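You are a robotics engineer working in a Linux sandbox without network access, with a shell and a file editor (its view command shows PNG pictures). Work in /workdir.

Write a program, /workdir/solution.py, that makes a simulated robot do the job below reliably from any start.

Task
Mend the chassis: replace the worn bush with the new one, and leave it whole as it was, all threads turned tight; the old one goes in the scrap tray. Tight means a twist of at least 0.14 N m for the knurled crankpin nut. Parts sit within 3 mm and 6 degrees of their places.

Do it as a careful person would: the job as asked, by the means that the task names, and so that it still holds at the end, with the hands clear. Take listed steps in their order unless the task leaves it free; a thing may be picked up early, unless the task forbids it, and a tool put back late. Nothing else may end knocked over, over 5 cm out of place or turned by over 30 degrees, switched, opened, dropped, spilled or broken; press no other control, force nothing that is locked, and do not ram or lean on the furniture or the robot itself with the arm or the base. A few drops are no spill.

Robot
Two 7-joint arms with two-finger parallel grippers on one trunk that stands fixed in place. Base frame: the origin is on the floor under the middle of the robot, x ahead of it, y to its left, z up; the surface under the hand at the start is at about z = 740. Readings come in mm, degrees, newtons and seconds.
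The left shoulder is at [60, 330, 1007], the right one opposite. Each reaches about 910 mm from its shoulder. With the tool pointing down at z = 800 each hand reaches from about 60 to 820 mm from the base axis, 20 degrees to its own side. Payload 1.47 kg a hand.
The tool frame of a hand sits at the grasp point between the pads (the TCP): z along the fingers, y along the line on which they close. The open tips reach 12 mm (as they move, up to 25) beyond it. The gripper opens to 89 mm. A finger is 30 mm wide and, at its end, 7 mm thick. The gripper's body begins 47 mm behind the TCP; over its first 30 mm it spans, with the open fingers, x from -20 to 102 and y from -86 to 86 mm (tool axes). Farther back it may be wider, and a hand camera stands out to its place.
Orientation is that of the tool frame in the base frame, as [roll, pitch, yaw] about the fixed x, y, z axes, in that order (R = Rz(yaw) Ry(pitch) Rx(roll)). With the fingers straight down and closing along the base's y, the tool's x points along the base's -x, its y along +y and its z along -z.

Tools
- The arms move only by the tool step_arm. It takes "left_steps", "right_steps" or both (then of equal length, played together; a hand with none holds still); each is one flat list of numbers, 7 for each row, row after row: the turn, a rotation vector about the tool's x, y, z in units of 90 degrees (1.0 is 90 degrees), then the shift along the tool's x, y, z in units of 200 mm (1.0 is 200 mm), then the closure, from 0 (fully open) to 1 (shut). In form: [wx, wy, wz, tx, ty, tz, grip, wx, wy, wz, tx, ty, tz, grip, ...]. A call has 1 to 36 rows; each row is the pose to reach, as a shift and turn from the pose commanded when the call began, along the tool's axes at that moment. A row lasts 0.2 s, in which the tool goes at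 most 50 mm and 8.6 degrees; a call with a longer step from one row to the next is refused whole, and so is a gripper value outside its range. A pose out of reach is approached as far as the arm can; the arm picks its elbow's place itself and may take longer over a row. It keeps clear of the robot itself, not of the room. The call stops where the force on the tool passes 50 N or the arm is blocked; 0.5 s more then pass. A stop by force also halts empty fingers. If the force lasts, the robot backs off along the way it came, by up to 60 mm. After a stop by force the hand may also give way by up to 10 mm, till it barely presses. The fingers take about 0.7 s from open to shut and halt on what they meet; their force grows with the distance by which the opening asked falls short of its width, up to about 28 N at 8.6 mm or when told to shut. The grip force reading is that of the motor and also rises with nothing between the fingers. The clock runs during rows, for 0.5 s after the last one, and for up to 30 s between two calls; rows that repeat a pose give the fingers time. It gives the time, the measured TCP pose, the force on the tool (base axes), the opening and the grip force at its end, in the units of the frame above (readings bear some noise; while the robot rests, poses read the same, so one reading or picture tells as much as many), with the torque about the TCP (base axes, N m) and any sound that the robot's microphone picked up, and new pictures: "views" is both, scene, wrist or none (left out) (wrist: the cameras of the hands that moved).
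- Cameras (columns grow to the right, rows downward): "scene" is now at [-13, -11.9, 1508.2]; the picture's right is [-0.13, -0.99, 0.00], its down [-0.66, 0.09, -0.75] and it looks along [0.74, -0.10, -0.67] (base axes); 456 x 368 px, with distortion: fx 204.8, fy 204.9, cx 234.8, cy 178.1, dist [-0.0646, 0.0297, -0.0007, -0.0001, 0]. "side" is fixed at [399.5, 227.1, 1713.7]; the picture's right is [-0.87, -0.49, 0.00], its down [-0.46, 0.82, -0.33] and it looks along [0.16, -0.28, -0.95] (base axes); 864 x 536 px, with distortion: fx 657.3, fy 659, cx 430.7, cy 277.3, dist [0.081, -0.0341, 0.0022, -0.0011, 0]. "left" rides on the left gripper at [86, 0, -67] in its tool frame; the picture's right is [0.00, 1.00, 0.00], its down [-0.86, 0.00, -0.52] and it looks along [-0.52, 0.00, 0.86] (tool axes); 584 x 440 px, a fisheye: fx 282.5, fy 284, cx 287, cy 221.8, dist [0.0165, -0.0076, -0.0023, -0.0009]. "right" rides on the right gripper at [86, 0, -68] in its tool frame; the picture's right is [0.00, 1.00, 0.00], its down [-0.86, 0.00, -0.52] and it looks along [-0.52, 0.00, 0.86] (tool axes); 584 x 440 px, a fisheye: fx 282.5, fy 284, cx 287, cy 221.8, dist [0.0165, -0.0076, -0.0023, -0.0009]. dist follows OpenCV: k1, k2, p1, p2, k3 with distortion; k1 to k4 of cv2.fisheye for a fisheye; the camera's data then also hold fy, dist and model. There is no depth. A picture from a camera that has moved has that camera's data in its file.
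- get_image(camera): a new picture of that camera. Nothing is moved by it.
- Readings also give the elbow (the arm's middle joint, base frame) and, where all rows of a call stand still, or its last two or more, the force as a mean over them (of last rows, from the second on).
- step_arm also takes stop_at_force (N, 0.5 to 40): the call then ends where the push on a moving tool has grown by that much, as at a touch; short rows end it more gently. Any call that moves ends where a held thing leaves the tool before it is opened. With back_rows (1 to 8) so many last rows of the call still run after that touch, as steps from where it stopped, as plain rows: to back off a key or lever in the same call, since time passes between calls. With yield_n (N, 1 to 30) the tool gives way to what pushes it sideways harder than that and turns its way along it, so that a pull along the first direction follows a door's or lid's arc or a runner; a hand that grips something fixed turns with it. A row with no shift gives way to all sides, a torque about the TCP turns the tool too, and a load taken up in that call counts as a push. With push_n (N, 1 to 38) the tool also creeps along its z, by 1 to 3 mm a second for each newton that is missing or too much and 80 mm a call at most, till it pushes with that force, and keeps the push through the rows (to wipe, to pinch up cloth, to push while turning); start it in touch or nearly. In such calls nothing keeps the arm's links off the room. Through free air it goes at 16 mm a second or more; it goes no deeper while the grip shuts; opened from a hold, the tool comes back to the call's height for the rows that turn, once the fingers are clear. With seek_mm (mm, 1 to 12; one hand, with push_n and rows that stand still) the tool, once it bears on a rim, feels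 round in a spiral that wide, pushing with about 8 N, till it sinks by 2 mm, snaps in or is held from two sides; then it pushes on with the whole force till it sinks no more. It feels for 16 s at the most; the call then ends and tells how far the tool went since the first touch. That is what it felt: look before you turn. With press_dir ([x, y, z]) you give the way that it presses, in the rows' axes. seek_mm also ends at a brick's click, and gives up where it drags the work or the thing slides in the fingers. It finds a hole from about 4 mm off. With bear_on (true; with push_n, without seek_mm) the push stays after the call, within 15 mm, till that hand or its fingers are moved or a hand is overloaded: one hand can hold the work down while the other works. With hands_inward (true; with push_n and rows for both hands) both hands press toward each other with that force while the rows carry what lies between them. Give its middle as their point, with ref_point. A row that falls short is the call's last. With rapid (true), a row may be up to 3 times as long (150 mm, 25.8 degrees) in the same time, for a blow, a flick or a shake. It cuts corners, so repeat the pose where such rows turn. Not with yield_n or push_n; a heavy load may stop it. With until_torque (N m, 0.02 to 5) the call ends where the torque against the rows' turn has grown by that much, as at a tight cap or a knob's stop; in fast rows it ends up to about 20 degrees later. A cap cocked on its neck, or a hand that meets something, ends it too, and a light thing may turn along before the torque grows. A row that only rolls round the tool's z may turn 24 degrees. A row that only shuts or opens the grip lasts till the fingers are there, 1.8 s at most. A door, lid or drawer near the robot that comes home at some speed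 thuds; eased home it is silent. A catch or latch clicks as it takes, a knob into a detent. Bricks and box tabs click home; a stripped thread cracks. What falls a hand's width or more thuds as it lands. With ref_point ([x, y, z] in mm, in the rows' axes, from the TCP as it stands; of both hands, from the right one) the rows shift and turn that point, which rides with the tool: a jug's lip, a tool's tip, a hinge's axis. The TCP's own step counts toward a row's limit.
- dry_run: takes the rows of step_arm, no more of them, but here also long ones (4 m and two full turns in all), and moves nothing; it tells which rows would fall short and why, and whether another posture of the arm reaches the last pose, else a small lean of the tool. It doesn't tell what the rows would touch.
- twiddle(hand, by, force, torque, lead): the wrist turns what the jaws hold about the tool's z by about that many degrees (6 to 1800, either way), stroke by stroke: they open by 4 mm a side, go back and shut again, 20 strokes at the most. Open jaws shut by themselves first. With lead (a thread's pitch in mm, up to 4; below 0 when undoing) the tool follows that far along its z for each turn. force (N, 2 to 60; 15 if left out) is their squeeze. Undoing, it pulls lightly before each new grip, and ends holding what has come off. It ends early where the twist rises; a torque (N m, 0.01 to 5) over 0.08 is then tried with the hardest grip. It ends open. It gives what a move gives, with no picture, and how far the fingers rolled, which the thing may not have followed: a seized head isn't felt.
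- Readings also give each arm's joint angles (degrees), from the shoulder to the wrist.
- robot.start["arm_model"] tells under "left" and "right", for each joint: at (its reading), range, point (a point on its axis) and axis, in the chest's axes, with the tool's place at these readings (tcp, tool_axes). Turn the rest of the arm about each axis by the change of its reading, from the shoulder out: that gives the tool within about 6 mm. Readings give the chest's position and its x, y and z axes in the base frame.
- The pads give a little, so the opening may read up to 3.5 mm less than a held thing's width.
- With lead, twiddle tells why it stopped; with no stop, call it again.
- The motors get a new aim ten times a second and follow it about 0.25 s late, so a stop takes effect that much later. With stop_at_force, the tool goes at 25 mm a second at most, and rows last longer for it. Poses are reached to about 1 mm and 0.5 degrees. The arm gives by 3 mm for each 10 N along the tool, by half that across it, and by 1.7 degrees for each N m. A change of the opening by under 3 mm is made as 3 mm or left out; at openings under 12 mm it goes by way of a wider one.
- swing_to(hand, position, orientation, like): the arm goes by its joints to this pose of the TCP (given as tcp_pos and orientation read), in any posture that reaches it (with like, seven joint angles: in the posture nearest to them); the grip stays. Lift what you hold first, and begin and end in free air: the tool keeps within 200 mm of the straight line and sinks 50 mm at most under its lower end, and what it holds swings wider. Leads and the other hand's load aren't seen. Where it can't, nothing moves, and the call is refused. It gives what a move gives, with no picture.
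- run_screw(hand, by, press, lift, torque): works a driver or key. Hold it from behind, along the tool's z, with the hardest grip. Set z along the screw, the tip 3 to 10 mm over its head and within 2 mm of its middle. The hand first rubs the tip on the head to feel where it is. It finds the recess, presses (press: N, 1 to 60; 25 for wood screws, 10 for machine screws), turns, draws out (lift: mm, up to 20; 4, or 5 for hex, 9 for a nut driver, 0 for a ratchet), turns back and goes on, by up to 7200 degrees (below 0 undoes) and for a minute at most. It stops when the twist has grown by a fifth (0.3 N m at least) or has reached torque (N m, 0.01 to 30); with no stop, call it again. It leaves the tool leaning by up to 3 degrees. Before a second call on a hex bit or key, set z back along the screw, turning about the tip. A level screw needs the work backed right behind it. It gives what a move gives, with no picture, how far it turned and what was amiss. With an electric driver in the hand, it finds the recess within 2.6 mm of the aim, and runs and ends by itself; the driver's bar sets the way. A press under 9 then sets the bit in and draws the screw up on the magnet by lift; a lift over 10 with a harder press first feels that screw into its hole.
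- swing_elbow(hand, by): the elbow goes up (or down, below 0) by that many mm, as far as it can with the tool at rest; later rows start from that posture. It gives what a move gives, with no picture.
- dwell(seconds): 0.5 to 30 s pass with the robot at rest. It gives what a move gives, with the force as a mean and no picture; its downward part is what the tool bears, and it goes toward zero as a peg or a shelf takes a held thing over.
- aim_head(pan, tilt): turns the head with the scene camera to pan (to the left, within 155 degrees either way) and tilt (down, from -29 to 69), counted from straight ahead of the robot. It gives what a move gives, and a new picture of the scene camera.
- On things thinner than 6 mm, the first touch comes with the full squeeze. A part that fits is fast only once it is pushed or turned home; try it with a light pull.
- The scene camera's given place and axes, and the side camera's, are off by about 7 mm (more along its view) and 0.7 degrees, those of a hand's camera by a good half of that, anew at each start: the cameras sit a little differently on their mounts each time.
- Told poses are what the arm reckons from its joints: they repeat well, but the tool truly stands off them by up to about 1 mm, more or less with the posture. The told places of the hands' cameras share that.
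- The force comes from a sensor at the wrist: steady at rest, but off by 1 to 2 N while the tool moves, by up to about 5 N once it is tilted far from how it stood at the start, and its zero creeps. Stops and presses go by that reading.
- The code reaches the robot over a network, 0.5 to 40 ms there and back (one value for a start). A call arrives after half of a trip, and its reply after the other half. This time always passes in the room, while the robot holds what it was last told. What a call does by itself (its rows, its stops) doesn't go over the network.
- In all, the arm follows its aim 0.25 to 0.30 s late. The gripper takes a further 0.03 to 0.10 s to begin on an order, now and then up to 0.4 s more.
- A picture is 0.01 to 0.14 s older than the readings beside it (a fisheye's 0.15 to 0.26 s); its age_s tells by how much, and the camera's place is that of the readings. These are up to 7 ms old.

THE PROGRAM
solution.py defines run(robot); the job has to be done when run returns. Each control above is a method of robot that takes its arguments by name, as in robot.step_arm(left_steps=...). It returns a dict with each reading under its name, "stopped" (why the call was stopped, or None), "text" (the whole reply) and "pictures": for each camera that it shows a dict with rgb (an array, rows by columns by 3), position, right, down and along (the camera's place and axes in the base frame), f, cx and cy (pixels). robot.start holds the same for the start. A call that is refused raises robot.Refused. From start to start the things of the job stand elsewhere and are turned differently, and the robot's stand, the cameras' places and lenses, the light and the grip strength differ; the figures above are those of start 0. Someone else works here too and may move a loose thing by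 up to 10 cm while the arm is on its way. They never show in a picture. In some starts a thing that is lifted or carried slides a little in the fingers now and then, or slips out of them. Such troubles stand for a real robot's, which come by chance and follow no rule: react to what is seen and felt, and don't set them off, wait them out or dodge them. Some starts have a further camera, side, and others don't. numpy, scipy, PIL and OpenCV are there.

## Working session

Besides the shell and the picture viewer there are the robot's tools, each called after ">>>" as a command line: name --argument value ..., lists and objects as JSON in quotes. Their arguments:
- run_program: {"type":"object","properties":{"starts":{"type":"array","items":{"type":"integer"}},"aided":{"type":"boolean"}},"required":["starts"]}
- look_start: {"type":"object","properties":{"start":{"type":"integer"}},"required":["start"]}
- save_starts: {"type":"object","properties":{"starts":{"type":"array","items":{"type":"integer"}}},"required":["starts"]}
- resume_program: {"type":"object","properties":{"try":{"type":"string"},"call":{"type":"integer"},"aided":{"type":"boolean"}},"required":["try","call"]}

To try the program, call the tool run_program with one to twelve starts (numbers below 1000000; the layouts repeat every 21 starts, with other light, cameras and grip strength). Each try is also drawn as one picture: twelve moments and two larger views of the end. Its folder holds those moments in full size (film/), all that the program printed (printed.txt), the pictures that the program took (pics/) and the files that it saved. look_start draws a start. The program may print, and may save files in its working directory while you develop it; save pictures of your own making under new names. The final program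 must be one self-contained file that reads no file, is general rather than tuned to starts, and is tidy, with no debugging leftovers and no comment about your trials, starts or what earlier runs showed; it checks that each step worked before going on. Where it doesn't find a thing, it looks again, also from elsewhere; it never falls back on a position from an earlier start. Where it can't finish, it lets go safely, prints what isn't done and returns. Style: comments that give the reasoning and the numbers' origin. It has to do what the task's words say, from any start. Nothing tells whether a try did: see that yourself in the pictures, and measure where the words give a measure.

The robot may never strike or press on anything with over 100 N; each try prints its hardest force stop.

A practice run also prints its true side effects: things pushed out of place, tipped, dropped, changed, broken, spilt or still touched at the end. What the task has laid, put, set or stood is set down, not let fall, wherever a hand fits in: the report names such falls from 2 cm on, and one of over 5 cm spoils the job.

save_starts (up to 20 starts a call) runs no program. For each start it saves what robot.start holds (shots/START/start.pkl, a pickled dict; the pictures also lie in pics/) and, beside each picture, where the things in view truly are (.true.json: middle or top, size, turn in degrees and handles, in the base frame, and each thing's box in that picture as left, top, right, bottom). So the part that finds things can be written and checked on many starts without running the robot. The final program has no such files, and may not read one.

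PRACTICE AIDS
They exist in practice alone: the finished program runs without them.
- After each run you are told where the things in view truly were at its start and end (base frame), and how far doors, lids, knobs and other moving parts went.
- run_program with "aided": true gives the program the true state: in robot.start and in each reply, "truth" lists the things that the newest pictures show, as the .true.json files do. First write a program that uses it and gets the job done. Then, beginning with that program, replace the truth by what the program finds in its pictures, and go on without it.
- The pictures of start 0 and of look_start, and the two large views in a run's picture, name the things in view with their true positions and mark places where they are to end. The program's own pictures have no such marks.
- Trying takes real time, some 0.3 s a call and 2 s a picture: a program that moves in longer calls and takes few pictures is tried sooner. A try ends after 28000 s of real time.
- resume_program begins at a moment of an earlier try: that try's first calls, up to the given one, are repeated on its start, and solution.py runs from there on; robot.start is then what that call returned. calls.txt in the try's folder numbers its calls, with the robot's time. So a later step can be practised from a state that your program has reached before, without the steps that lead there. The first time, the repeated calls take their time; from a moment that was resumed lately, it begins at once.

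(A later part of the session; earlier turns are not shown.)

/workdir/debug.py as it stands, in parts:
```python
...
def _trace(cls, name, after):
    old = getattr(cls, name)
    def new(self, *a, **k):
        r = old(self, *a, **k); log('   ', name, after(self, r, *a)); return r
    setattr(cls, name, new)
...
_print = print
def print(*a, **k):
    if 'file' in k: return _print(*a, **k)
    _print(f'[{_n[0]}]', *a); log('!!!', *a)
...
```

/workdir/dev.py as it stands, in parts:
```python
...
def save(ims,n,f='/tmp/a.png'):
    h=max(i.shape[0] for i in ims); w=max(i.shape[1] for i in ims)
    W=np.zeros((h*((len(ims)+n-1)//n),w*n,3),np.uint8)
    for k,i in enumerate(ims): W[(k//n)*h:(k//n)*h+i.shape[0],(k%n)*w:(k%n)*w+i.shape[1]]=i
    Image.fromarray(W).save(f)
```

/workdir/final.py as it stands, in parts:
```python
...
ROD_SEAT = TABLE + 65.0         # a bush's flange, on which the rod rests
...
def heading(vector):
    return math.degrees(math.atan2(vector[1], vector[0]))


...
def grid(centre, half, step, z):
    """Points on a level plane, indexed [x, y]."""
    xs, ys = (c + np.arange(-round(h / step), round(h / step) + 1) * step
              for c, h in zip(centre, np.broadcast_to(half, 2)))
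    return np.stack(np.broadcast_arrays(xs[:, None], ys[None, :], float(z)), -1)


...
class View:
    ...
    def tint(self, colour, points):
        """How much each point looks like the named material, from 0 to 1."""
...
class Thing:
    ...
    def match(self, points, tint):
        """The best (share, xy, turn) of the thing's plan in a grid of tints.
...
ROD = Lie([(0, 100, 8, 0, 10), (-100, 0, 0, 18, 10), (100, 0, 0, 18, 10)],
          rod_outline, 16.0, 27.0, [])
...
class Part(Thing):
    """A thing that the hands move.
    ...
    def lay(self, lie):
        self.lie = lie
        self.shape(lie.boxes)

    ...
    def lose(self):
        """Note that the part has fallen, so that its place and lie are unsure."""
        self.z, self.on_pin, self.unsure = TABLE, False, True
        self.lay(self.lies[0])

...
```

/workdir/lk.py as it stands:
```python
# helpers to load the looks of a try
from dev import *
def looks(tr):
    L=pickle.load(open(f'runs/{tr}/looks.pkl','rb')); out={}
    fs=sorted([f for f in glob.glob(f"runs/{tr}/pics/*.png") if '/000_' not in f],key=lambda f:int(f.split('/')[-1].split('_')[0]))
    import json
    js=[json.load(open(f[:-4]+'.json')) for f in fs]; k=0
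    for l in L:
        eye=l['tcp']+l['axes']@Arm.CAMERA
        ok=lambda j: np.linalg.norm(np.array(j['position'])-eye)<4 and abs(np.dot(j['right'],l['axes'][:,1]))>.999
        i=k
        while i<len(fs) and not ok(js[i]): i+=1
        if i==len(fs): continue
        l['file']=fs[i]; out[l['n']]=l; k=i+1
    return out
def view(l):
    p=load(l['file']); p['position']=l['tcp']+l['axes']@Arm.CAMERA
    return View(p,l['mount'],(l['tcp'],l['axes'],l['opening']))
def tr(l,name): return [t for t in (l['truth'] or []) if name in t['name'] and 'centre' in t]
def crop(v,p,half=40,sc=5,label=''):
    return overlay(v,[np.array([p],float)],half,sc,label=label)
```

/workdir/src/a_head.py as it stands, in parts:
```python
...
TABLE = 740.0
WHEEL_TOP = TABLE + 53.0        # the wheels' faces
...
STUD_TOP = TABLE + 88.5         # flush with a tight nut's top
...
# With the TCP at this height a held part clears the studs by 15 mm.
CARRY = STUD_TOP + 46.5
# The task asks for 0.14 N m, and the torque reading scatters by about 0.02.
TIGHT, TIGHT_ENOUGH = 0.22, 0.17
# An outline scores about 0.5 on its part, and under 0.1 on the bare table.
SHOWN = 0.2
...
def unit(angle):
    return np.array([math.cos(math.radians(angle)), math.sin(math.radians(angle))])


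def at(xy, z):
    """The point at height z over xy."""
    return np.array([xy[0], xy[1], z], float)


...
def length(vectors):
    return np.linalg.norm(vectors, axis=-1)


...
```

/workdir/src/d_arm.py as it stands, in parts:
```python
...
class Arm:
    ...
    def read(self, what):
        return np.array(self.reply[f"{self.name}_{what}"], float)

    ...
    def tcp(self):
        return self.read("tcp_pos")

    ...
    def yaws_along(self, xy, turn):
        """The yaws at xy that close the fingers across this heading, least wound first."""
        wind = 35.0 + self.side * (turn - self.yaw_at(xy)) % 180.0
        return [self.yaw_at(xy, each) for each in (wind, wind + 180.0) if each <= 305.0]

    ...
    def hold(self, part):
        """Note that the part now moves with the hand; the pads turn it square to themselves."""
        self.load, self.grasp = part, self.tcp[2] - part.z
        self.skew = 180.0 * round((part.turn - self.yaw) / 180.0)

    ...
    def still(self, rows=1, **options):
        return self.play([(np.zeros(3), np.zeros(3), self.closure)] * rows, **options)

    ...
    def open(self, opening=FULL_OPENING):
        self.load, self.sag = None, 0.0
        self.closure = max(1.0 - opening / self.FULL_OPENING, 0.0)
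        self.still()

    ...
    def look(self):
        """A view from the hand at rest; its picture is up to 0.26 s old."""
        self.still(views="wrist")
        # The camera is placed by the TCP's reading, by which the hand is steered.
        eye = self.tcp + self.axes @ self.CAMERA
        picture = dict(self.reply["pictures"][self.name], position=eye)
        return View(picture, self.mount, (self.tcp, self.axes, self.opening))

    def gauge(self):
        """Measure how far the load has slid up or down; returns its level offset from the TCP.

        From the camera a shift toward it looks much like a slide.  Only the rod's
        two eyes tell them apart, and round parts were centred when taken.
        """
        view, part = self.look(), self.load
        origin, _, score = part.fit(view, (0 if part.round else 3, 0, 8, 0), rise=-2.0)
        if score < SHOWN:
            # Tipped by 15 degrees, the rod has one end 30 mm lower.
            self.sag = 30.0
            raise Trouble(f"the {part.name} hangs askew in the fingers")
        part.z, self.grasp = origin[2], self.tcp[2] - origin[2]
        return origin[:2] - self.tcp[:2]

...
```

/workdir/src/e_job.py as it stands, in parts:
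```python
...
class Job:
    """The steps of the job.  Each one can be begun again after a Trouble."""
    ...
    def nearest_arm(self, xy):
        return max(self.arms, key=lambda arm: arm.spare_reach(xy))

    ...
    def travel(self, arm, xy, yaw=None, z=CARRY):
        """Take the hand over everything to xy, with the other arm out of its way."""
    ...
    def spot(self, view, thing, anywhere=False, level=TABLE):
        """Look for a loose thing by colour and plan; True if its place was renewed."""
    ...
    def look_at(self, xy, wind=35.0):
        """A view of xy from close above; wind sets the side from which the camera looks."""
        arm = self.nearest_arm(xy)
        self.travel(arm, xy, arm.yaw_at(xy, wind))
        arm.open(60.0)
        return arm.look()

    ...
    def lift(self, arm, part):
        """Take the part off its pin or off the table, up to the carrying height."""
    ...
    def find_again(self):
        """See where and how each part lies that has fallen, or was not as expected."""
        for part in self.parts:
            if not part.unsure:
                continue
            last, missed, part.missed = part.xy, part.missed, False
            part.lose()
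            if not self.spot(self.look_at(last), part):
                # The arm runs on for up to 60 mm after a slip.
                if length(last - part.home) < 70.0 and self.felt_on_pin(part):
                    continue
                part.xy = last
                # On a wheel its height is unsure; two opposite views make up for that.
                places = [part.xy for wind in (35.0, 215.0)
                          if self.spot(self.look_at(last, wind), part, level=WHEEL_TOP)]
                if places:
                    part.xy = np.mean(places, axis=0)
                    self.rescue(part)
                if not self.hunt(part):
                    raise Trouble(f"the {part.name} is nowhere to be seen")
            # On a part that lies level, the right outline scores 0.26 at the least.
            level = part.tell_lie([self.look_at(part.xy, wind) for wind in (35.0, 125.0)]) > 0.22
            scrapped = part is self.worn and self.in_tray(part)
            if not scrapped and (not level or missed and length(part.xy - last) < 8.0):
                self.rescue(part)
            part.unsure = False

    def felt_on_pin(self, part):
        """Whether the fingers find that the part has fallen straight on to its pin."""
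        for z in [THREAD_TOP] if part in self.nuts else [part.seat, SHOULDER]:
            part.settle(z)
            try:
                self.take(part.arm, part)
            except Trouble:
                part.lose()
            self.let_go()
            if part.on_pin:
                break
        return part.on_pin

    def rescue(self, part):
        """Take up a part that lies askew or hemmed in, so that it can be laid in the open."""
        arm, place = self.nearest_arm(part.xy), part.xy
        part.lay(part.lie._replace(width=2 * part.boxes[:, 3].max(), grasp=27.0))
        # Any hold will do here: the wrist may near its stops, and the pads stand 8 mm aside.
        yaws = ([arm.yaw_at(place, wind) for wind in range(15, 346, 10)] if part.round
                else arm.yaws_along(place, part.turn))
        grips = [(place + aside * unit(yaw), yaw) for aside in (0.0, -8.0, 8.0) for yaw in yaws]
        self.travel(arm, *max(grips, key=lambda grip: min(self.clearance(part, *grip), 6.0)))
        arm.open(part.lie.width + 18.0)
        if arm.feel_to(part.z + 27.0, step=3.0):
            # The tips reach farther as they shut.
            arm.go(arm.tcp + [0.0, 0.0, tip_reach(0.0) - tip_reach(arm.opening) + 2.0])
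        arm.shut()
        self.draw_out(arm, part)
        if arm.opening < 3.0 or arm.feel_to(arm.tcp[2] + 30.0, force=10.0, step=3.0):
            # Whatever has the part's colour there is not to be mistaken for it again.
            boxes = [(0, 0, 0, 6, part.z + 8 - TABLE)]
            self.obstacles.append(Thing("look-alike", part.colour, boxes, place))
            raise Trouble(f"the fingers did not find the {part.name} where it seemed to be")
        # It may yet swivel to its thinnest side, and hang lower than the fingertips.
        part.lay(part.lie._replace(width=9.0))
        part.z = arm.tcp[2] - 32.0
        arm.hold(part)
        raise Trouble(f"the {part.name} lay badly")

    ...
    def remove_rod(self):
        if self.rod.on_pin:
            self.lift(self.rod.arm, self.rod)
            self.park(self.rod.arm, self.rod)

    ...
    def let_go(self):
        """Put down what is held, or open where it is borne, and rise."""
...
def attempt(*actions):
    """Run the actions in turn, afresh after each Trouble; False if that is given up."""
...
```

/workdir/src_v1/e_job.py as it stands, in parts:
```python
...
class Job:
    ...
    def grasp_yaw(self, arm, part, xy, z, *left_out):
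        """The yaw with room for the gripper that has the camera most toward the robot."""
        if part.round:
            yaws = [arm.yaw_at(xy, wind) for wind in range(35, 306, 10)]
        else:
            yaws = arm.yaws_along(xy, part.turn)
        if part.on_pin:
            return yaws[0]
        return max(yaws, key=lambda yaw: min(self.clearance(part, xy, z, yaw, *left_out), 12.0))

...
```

```bash
cd /workdir && cat > t19.py <<'E'
from lk import *
import time
L=looks('029_start2020'); ns=[n for n in L if 110<n<150]; print([(n,round(heading(-L[n]['axes'][:2,0])),L[n]['tcp'].round()) for n in ns])
t=tr(L[114],'rod')[0]; print(t['centre'],t['yaw'],t['tilt'])
ims=[]
for n in ns[:6]:
    v=view(L[n]); rod=Part('rod','steel',ROD_SEAT,ROD); rod.xy=np.array([609.,110]); rod.turn=90
    if n in ns[1:3]: continue
    for lv in (760,785,810):
        pts=grid(rod.xy,200,2.5,lv); ti=v.tint('steel',pts); t0=time.time()
        print(n,lv,rod.match(pts,ti),round(time.time()-t0,2))
    ims.append(cv2.resize(v.picture['rgb'],(480,362))); 
    pts=grid(rod.xy,200,2.5,785); g=(v.tint('steel',pts)*255).astype(np.uint8)[::-1,::-1]
    ims.append(cv2.resize(np.dstack([g]*3),(480,362)))
from PIL import Image
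Image.fromarray(np.vstack([np.hstack(ims[i:i+2]) for i in range(0,min(6,len(ims)),2)])).save('/tmp/a.png')
E
python t19.py
```

```text
[(114, 13, array([609., 110., 875.])), (118, 90, array([609.,  80., 875.])), (126, 90, array([610.,  80., 875.])), (135, 14, array([610., 110., 875.])), (139, -167, array([611., 110., 875.])), (143, 13, array([ 560.,  130., 1020.])), (147, -13, array([ 559., -128., 1019.]))]
[566.0, 112.0, 778.0] -63.0 16
114 760 (0.6526320576667786, array([574., 110.]), np.float64(120.0)) 0.51
114 785 (0.5690648555755615, array([576.5,  92.5]), np.float64(120.0)) 0.52
114 810 (0.46922948956489563, array([556.5, 110. ]), np.float64(124.0)) 0.47
135 760 (0.6568200588226318, array([574., 110.]), np.float64(120.0)) 0.5
135 785 (0.5698636770248413, array([574.,  95.]), np.float64(120.0)) 0.38
135 810 (0.47169074416160583, array([559. , 107.5]), np.float64(120.0)) 0.54
139 760 (0.43097710609436035, array([581.5,  25. ]), np.float64(116.0)) 0.46
139 785 (0.40434008836746216, array([584., 140.]), np.float64(124.0)) 0.46
139 810 (0.3964008092880249, array([724., 130.]), np.float64(108.0)) 0.49
143 760 (0.6679092049598694, array([571.5, 112.5]), np.float64(120.0)) 0.42
143 785 (0.6915702819824219, array([569. , 102.5]), np.float64(120.0)) 0.51
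143 810 (0.5643860101699829, array([559. , 107.5]), np.float64(120.0)) 0.52
```

View /tmp/a.png

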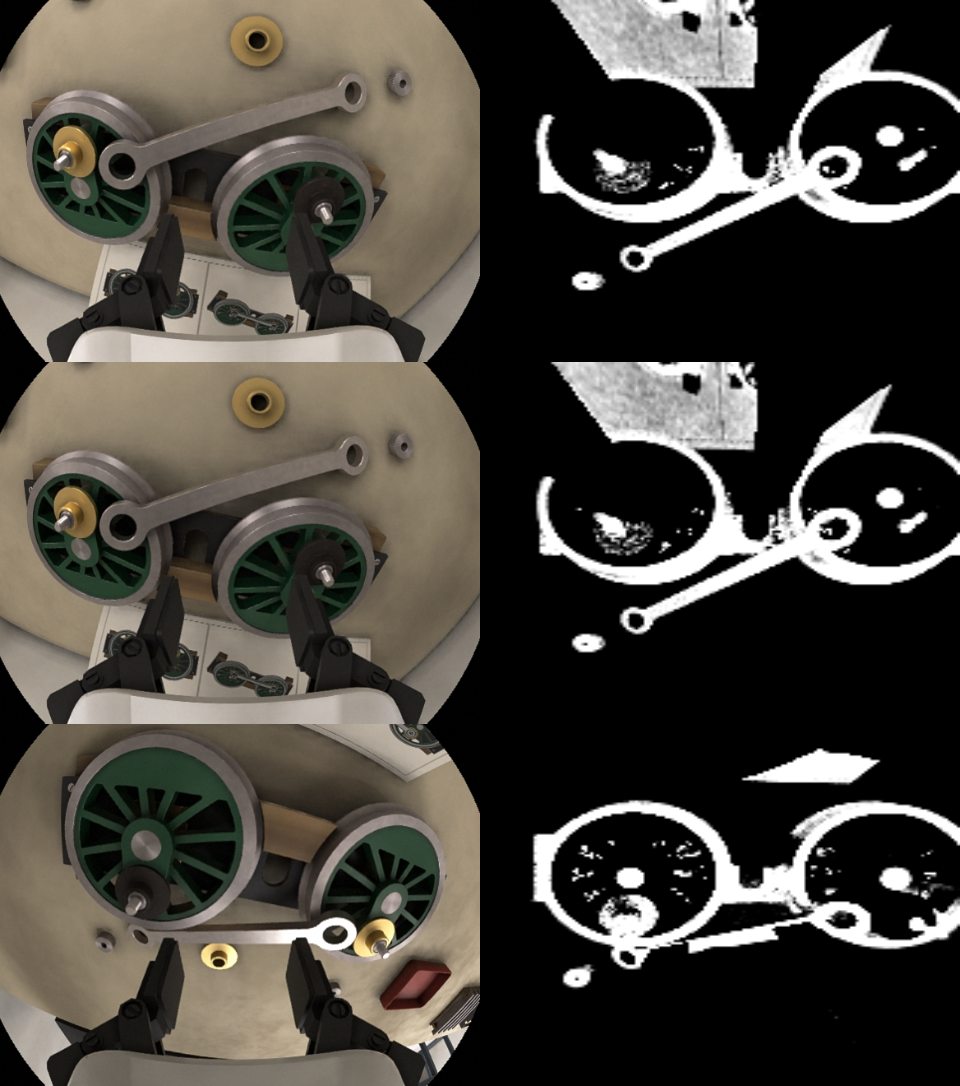

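```bash
cd /workdir && cp -r src src_v4 && python - <<'E'
def sub(f,a,b):
    p='src/'+f; s=open(p).read(); assert s.count(a)==1,(f,a,s.count(a)); open(p,'w').write(s.replace(a,b))
sub('e_job.py','''                part.xy = last
                # On a wheel its height is unsure; two opposite views make up for that.
                places = [part.xy for wind in (35.0, 215.0)
                          if self.spot(self.look_at(last, wind), part, level=WHEEL_TOP)]
                if places:
                    part.xy = np.mean(places, axis=0)
                    self.rescue(part)
''','''                part.xy = last
                if self.spot_on_wheel(part) if part.round else self.spot_leaning(part):
                    self.rescue(part)
''')
sub('e_job.py','''            if not scrapped and (not level or missed and length(part.xy - last) < 8.0):
                self.rescue(part)
            part.unsure = False
''','''            if not scrapped and (not level or missed and length(part.xy - last) < 8.0):
                if not part.round:
                    self.spot_leaning(part)
                self.rescue(part)
            part.unsure = False

    def spot_on_wheel(self, part):
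        """Look for a small part on the wheels' faces; True if its place was renewed."""
        # Its height is unsure there; two opposite views make up for that.
        last = part.xy
        places = [part.xy for wind in (35.0, 215.0)
                  if self.spot(self.look_at(last, wind), part, level=WHEEL_TOP)]
        if places:
            part.xy = np.mean(places, axis=0)
        return bool(places)

    def spot_leaning(self, rod):
        """Look for the rod at any height on the chassis; True if its place was renewed.

        Its middle is where a line of sight from its side meets the plane in which
        it is seen from one end.
        """
        def sight(xy, yaw=None):
            self.travel(arm, xy, yaw, z=950.0)
            arm.open()
            view, points = arm.look(), grid(rod.xy, rod.radius + 125.0, 2.5, WHEEL_TOP)
            before_leaflet = points[..., 0] < self.chassis.xy[0] + 70.0
            share, xy, turn = rod.match(points, view.tint(rod.colour, points) * before_leaflet)
            return share, view.eye, at(xy, WHEEL_TOP) - view.eye, turn

        arm = self.nearest_arm(rod.xy)
        share, eye, ray, turn = sight(rod.xy - [60.0, 0.0])
        if share > 0.4:
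            for yaw in arm.yaws_along(eye + ray, turn):
                share, end_eye, end_ray, turn = sight((eye + ray)[:2], yaw)
                across = np.cross(end_ray, at(unit(turn), 0.0))
                middle = eye + ray * (across @ (end_eye - eye)) / (across @ ray)
                if share > 0.4 and TABLE - 10.0 < middle[2] < STUD_TOP + 20.0:
                    rod.xy, rod.turn, rod.z = middle[:2], turn, max(middle[2] - 6.0, TABLE)
                    return True
        return False
''')
sub('e_job.py','''        part.lay(part.lie._replace(width=2 * part.boxes[:, 3].max(), grasp=27.0))
''','''        if part.round:
            part.lay(part.lie._replace(width=2 * part.radius, grasp=27.0))
''')
sub('e_job.py','''        part.z = arm.tcp[2] - 32.0
        arm.hold(part)
''','''        part.z, arm.sag = arm.tcp[2] - 32.0, 0.0 if part.round else SAG
        arm.hold(part)
''')
sub('d_arm.py','''            # Tipped by 15 degrees, the rod has one end 30 mm lower.
            self.sag = 30.0
''','''            self.sag = SAG
''')
sub('a_head.py','''CARRY = STUD_TOP + 46.5
''','''CARRY = STUD_TOP + 46.5
# Tipped by 17 degrees in the fingers, the rod has one end this much lower.
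SAG = 35.0
''')
E
cat >> debug.py <<'E'
_trace(Job, 'spot_leaning', lambda s, r, p: f"{r} {p.xy} z={p.z:.1f} turn={p.turn:.0f}")
E
cat > x8.py <<'E'

# drop the rod askew over the chassis, again and again; the job's own recovery has to cope
def run(robot):
    job = Job(robot)
    rng = np.random.default_rng(int(abs(robot.start['left_tcp_pos'][0] * 1000 + robot.start['right_tcp_pos'][1] * 10)))
    steps = list(job.steps())
    for _, action in steps[:4]:
        attempt(job.let_go, job.find_again, action)
    rod = job.rod
    def drop():
        job.lift(rod.arm, rod)
        arm = rod.arm
        yaw = min(arm.yaws_along(rod.home, rod.home_turn), key=lambda y: abs(y - arm.yaw))
        off = np.array([-rng.uniform(4, 45), rng.uniform(-30, 30)])
        job.travel(arm, rod.home + off, yaw + rng.uniform(-6, 6))
        arm.open(40.0); rod.lose(); arm.still(3)
        _print('drop at', _n[0], off.round())
    for k in range(4):
        if not attempt(job.let_go, job.find_again, drop): break
        ok = False
        for _ in range(4):
            try:
                job.let_go(); job.find_again(); job.remove_rod(); ok = True; break
            except Trouble as t: print(t)
        _print('  recovered' if ok else '  FAILED', _n[0])
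        if not ok: break
    attempt(job.let_go, *(arm.retire for arm in job.arms))
E
./build.sh x8.py
```

```text
1429 final.py
```

>>> run_program --starts '[2100,2101,2102,2103,2104,2105,2106,2107]' --aided true

```text
start 2100: the program ran to its end; ended at 369 s after 197 calls; force stops 0; side effects: none; picture: runs/030_start2100/film.png
truly, at the start (base frame, mm): new bush middle [732.0, 236.0, 747.0], turned -63.0 degrees; crankpin bush middle [659.0, -120.0, 808.0], turned -90.0 degrees; short coupling rod middle [659.0, -20.0, 810.0], turned -90.0 degrees; knurled crankpin nut middle [659.0, 80.0, 822.0], turned -90.0 degrees; knurled crankpin nut middle [659.0, -120.0, 822.0], turned -90.0 degrees; worn bush middle [659.0, 80.0, 808.0], turned -90.0 degrees; tray top [521.0, -252.0, 744.0], turned -109.0 degrees; scrap tray middle [521.0, -252.0, 754.0], turned -109.0 degrees
truly, at the end (base frame, mm): new bush middle [732.0, 236.0, 747.0], turned -63.0 degrees; crankpin bush middle [659.0, -120.0, 808.0], turned -95.0 degrees; short coupling rod middle [564.0, -59.0, 745.0], turned -95.0 degrees; knurled crankpin nut middle [530.0, 150.0, 746.0], turned 25.0 degrees; knurled crankpin nut middle [525.0, -70.0, 746.0], turned -28.0 degrees; worn bush middle [659.0, 81.0, 808.0], turned -99.0 degrees; tray top [521.0, -252.0, 744.0], turned -109.0 degrees; scrap tray middle [521.0, -252.0, 754.0], turned -109.0 degrees; fire bar middle [445.0, -637.0, 764.0], turned 0.0 degrees; fire bar middle [445.0, -670.0, 764.0], turned 0.0 degrees; fire bar middle [445.0, -703.0, 764.0], turned 0.0 degrees
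drop at 109 [-41.  20.]
  recovered 123
drop at 136 [-17. -24.]
  recovered 147
drop at 160 [-26.   6.]
  recovered 171
drop at 184 [-15. -21.]
  recovered 195

start 2101: the program ran to its end; ended at 409 s after 216 calls; force stops 0; side effects: none; picture: runs/030_start2101/film.png
truly, at the start (base frame, mm): new bush middle [550.0, 226.0, 747.0], turned -43.0 degrees; crankpin bush middle [659.0, -70.0, 808.0], turned -90.0 degrees; short coupling rod middle [659.0, 30.0, 810.0], turned -90.0 degrees; knurled crankpin nut middle [659.0, 130.0, 822.0], turned -90.0 degrees; knurled crankpin nut middle [659.0, -70.0, 822.0], turned -90.0 degrees; worn bush middle [659.0, 130.0, 808.0], turned -90.0 degrees; tray top [512.0, -162.0, 744.0], turned -113.0 degrees; scrap tray middle [512.0, -162.0, 754.0], turned -113.0 degrees
truly, at the end (base frame, mm): new bush middle [550.0, 226.0, 747.0], turned -43.0 degrees; crankpin bush middle [659.0, -70.0, 808.0], turned -90.0 degrees; short coupling rod middle [431.0, 90.0, 758.0], turned -92.0 degrees; knurled crankpin nut middle [531.0, 90.0, 746.0], turned 18.0 degrees; knurled crankpin nut middle [549.0, -10.0, 746.0], turned -20.0 degrees; worn bush middle [659.0, 130.0, 808.0], turned -91.0 degrees; tray top [512.0, -162.0, 744.0], turned -113.0 degrees; scrap tray middle [512.0, -162.0, 754.0], turned -113.0 degrees; fire bar middle [445.0, -587.0, 764.0], turned 0.0 degrees; fire bar middle [445.0, -620.0, 764.0], turned 0.0 degrees; fire bar middle [445.0, -653.0, 764.0], turned 0.0 degrees; fire bar middle [445.0, -686.0, 764.0], turned 0.0 degrees
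drop at 112 [-35.  -4.]
[140] the rod lay badly
[144] the rod slipped from the fingers
[170] the rod lay badly
[204] the rod lay badly
  FAILED 204

start 2102: the program ran to its end; ended at 557 s after 341 calls; force stops 0; side effects: none; picture: runs/030_start2102/film.png
truly, at the start (base frame, mm): new bush middle [699.0, 380.0, 747.0], turned -86.0 degrees; crankpin bush middle [609.0, 30.0, 808.0], turned -90.0 degrees; short coupling rod middle [609.0, 130.0, 810.0], turned -90.0 degrees; knurled crankpin nut middle [609.0, 230.0, 822.0], turned -90.0 degrees; knurled crankpin nut middle [609.0, 30.0, 822.0], turned -90.0 degrees; worn bush middle [609.0, 230.0, 808.0], turned -90.0 degrees; tray top [625.0, -203.0, 744.0], turned -89.0 degrees; scrap tray middle [625.0, -203.0, 754.0], turned -89.0 degrees
truly, at the end (base frame, mm): new bush middle [699.0, 380.0, 747.0], turned -86.0 degrees; crankpin bush middle [609.0, 30.0, 808.0], turned -90.0 degrees; short coupling rod middle [517.0, 152.0, 745.0], turned -98.0 degrees; knurled crankpin nut middle [490.0, 310.0, 746.0], turned 29.0 degrees; knurled crankpin nut middle [489.0, -49.0, 746.0], turned 17.0 degrees; worn bush middle [609.0, 230.0, 808.0], turned -90.0 degrees; tray top [625.0, -203.0, 744.0], turned -89.0 degrees; scrap tray middle [625.0, -203.0, 754.0], turned -89.0 degrees; fire bar middle [395.0, -487.0, 764.0], turned 0.0 degrees; fire bar middle [395.0, -520.0, 764.0], turned 0.0 degrees; fire bar middle [395.0, -553.0, 764.0], turned 0.0 degrees; fire bar middle [395.0, -586.0, 764.0], turned 0.0 degrees; fire bar middle [395.0, -619.0, 764.0], turned 0.0 degrees
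drop at 122 [-23. -12.]
  recovered 133
drop at 147 [ -4. -29.]
[180] the fingers did not find the rod where it seemed to be
[215] the fingers did not find the rod where it seemed to be
[251] the rod lay badly
  recovered 270
[279] Trouble: the rod slipped from the fingers.
drop at 304 [-40.  20.]
  recovered 315
drop at 328 [-21.  26.]
  recovered 339

start 2103: the program ran to its end; ended at 617 s after 395 calls; force stops 0; side effects: none; picture: runs/030_start2103/film.png
truly, at the start (base frame, mm): new bush middle [484.0, 102.0, 747.0], turned 62.0 degrees; crankpin bush middle [659.0, -170.0, 808.0], turned -90.0 degrees; short coupling rod middle [659.0, -70.0, 810.0], turned -90.0 degrees; knurled crankpin nut middle [659.0, 30.0, 822.0], turned -90.0 degrees; knurled crankpin nut middle [659.0, -170.0, 822.0], turned -90.0 degrees; worn bush middle [659.0, 30.0, 808.0], turned -90.0 degrees; tray top [561.0, -23.0, 744.0], turned 87.0 degrees; scrap tray middle [561.0, -23.0, 754.0], turned 87.0 degrees
truly, at the end (base frame, mm): new bush middle [484.0, 102.0, 747.0], turned 62.0 degrees; crankpin bush middle [659.0, -170.0, 808.0], turned -90.0 degrees; short coupling rod middle [530.0, -65.0, 770.0], turned -120.0 degrees; knurled crankpin nut middle [550.0, 190.0, 746.0], turned 39.0 degrees; knurled crankpin nut middle [530.0, -230.0, 746.0], turned -42.0 degrees; worn bush middle [659.0, 30.0, 808.0], turned -91.0 degrees; tray top [561.0, -22.0, 744.0], turned 88.0 degrees; fire bar middle [445.0, -687.0, 764.0], turned 0.0 degrees; scrap tray middle [561.0, -22.0, 754.0], turned 88.0 degrees
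drop at 108 [-8. 13.]
  recovered 119
[125] Trouble: the rod does not show under the fingers.
[150] Trouble: the rod hangs askew in the fingers.
drop at 173 [-42. -16.]
  recovered 184
[193] Trouble: the fingers met something over the rod.
[215] Trouble: the fingers met something over the rod.
[237] Trouble: the fingers met something over the rod.
[259] Trouble: the fingers met something over the rod.
[281] Trouble: the fingers met something over the rod.
[303] Trouble: the fingers met something over the rod.
[325] Trouble: the fingers met something over the rod.
[347] Trouble: the fingers met something over the rod.
[369] Trouble: the fingers met something over the rod.
[391] Trouble: the fingers met something over the rod.

start 2104: the program ran to its end; ended at 810 s after 494 calls; force stops 0; side effects: none; picture: runs/030_start2104/film.png
truly, at the start (base frame, mm): new bush middle [506.0, 106.0, 747.0], turned -176.0 degrees; crankpin bush middle [609.0, -20.0, 808.0], turned -90.0 degrees; short coupling rod middle [609.0, 80.0, 810.0], turned -90.0 degrees; knurled crankpin nut middle [609.0, 180.0, 822.0], turned -90.0 degrees; knurled crankpin nut middle [609.0, -20.0, 822.0], turned -90.0 degrees; worn bush middle [609.0, 180.0, 808.0], turned -90.0 degrees; tray top [495.0, -251.0, 744.0], turned -91.0 degrees; scrap tray middle [495.0, -251.0, 754.0], turned -91.0 degrees
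truly, at the end (base frame, mm): new bush middle [470.0, 114.0, 747.0], turned -173.0 degrees; crankpin bush middle [609.0, -20.0, 808.0], turned -91.0 degrees; short coupling rod middle [489.0, 109.0, 749.0], turned -81.0 degrees; knurled crankpin nut middle [490.0, 249.0, 746.0], turned 20.0 degrees; knurled crankpin nut middle [471.0, -70.0, 746.0], turned -32.0 degrees; worn bush middle [609.0, 180.0, 808.0], turned -90.0 degrees; tray top [495.0, -251.0, 744.0], turned -91.0 degrees; scrap tray middle [495.0, -251.0, 754.0], turned -91.0 degrees; fire bar middle [395.0, -537.0, 764.0], turned 0.0 degrees; fire bar middle [395.0, -570.0, 764.0], turned 0.0 degrees; chassis leaflet middle [860.0, 176.0, 873.0], turned -92.0 degrees; fire bar middle [395.0, -603.0, 764.0], turned 0.0 degrees; fire bar middle [395.0, -636.0, 764.0], turned 0.0 degrees; fire bar middle [395.0, -669.0, 764.0], turned 0.0 degrees
drop at 110 [-29.  10.]
  recovered 121
[129] Trouble: the fingers met something over the rod.
[160] Trouble: the fingers did not find the rod where it seemed to be.
[183] Trouble: the fingers met something over the rod.
[214] Trouble: the rod lay badly.
drop at 246 [-25. -11.]
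  recovered 257
[265] Trouble: the fingers met something over the rod.
[292] Trouble: the fingers did not find the rod where it seemed to be.
[313] Trouble: the fingers met something over the rod.
[340] Trouble: the fingers did not find the rod where it seemed to be.
[361] Trouble: the fingers met something over the rod.
[388] Trouble: the fingers did not find the rod where it seemed to be.
drop at 415 [-6. -3.]
[449] the rod lay badly
  recovered 468
drop at 481 [-45.  13.]
  recovered 492

start 2105: the program ran to its end; ended at 454 s after 250 calls; force stops 0; side effects: none; picture: runs/030_start2105/film.png
truly, at the start (base frame, mm): new bush middle [488.0, 258.0, 747.0], turned 28.0 degrees; crankpin bush middle [609.0, -170.0, 808.0], turned -90.0 degrees; short coupling rod middle [609.0, -70.0, 810.0], turned -90.0 degrees; knurled crankpin nut middle [609.0, 30.0, 822.0], turned -90.0 degrees; knurled crankpin nut middle [609.0, -170.0, 822.0], turned -90.0 degrees; worn bush middle [609.0, 30.0, 808.0], turned -90.0 degrees; tray top [521.0, -371.0, 744.0], turned -65.0 degrees; scrap tray middle [521.0, -371.0, 754.0], turned -65.0 degrees
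truly, at the end (base frame, mm): new bush middle [488.0, 258.0, 747.0], turned 28.0 degrees; crankpin bush middle [609.0, -170.0, 808.0], turned -89.0 degrees; short coupling rod middle [522.0, -94.0, 745.0], turned -85.0 degrees; knurled crankpin nut middle [491.0, 110.0, 746.0], turned 24.0 degrees; knurled crankpin nut middle [455.0, -219.0, 746.0], turned -13.0 degrees; worn bush middle [609.0, 30.0, 808.0], turned -89.0 degrees; tray top [521.0, -371.0, 744.0], turned -65.0 degrees; scrap tray middle [521.0, -371.0, 754.0], turned -65.0 degrees; fire bar middle [395.0, -687.0, 764.0], turned 0.0 degrees
drop at 114 [-38. -25.]
  recovered 125
drop at 138 [-40.  -9.]
  recovered 149
drop at 162 [-6. -1.]
[200] the rod lay badly
  recovered 222
drop at 237 [-38. -26.]
  recovered 248

start 2106: the program ran to its end; ended at 433 s after 241 calls; force stops 0; side effects: none; picture: runs/030_start2106/film.png
truly, at the start (base frame, mm): new bush middle [661.0, 297.0, 747.0], turned -176.0 degrees; crankpin bush middle [609.0, -70.0, 808.0], turned -90.0 degrees; short coupling rod middle [609.0, 30.0, 810.0], turned -90.0 degrees; knurled crankpin nut middle [609.0, 130.0, 822.0], turned -90.0 degrees; knurled crankpin nut middle [609.0, -70.0, 822.0], turned -90.0 degrees; worn bush middle [609.0, 130.0, 808.0], turned -90.0 degrees; tray top [697.0, -333.0, 744.0], turned -121.0 degrees; scrap tray middle [697.0, -333.0, 754.0], turned -121.0 degrees
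truly, at the end (base frame, mm): new bush middle [661.0, 297.0, 747.0], turned -176.0 degrees; crankpin bush middle [609.0, -70.0, 808.0], turned -90.0 degrees; short coupling rod middle [515.0, 48.0, 745.0], turned -88.0 degrees; knurled crankpin nut middle [491.0, 210.0, 746.0], turned 29.0 degrees; knurled crankpin nut middle [491.0, -149.0, 746.0], turned -30.0 degrees; worn bush middle [609.0, 130.0, 808.0], turned -89.0 degrees; tray top [697.0, -333.0, 744.0], turned -121.0 degrees; scrap tray middle [697.0, -333.0, 754.0], turned -121.0 degrees; fire bar middle [395.0, -587.0, 764.0], turned 0.0 degrees; fire bar middle [395.0, -620.0, 764.0], turned 0.0 degrees; fire bar middle [395.0, -653.0, 764.0], turned 0.0 degrees; fire bar middle [395.0, -686.0, 764.0], turned 0.0 degrees
drop at 110 [-30. -29.]
[146] the rod lay badly
  recovered 166
drop at 179 [-9. -9.]
  recovered 190
drop at 203 [-41.  -0.]
  recovered 214
drop at 228 [-37.  13.]
  recovered 239

start 2107: the program ran to its end; ended at 381 s after 205 calls; force stops 0; side effects: none; picture: runs/030_start2107/film.png
truly, at the start (base frame, mm): new bush middle [605.0, 230.0, 747.0], turned -33.0 degrees; crankpin bush middle [609.0, -170.0, 808.0], turned -90.0 degrees; short coupling rod middle [609.0, -70.0, 810.0], turned -90.0 degrees; knurled crankpin nut middle [609.0, 30.0, 822.0], turned -90.0 degrees; knurled crankpin nut middle [609.0, -170.0, 822.0], turned -90.0 degrees; worn bush middle [609.0, 30.0, 808.0], turned -90.0 degrees; tray top [567.0, -349.0, 744.0], turned -93.0 degrees; scrap tray middle [567.0, -349.0, 754.0], turned -93.0 degrees
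truly, at the end (base frame, mm): new bush middle [605.0, 230.0, 747.0], turned -33.0 degrees; crankpin bush middle [609.0, -170.0, 808.0], turned -89.0 degrees; short coupling rod middle [520.0, -81.0, 745.0], turned -83.0 degrees; knurled crankpin nut middle [490.0, 110.0, 746.0], turned 24.0 degrees; knurled crankpin nut middle [470.0, -210.0, 746.0], turned -42.0 degrees; worn bush middle [609.0, 30.0, 808.0], turned -91.0 degrees; tray top [567.0, -349.0, 744.0], turned -93.0 degrees; scrap tray middle [567.0, -349.0, 754.0], turned -93.0 degrees; chassis leaflet middle [847.0, -156.0, 873.0], turned -94.0 degrees; fire bar middle [395.0, -687.0, 764.0], turned 0.0 degrees
drop at 114 [-31.   4.]
  recovered 125
drop at 141 [-30.   7.]
  recovered 152
drop at 168 [-10. -25.]
  recovered 179
drop at 192 [-38. -16.]
  recovered 203
```

```bash
cd /workdir; ls; wc -l src/*.py; cat build.sh
```

```text
__pycache__
build.sh
crop.py
debug.py
dev.py
e1.py
e2.py
e3.py
e4.py
e5.py
e6.py
e7.py
e8.py
e9.py
final.py
final_v1.py
k1.py
lg.sh
lib.py
lk.py
mk.sh
pics
runs
sheet.py
shots
slips.sh
solution.py
src
src_old
src_v1
src_v2
src_v3
src_v4
start0
summ.py
t1.py
t10.py
t11.py
t12.py
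t13.py
t14.py
t15.py
t16.py
t17.py
t18.py
t19.py
t2.py
t3.py
t4.py
t5.py
t6.py
t7.py
t8.py
t9.py
tq.py
vis0.py
x1.py
x2.py
x3.py
x4.py
x5.py
x6.py
x7.py
x8.py
   98 src/a_head.py
  276 src/b_view.py
  135 src/c_things.py
  239 src/d_arm.py
  681 src/e_job.py
 1429 total
#!/bin/bash
cd /workdir; cat src/[a-z]_*.py > final.py
if [ "$1" = final ]; then cp final.py solution.py; else cat final.py debug.py $1 > solution.py; fi
python -m py_compile solution.py && wc -l final.py
```

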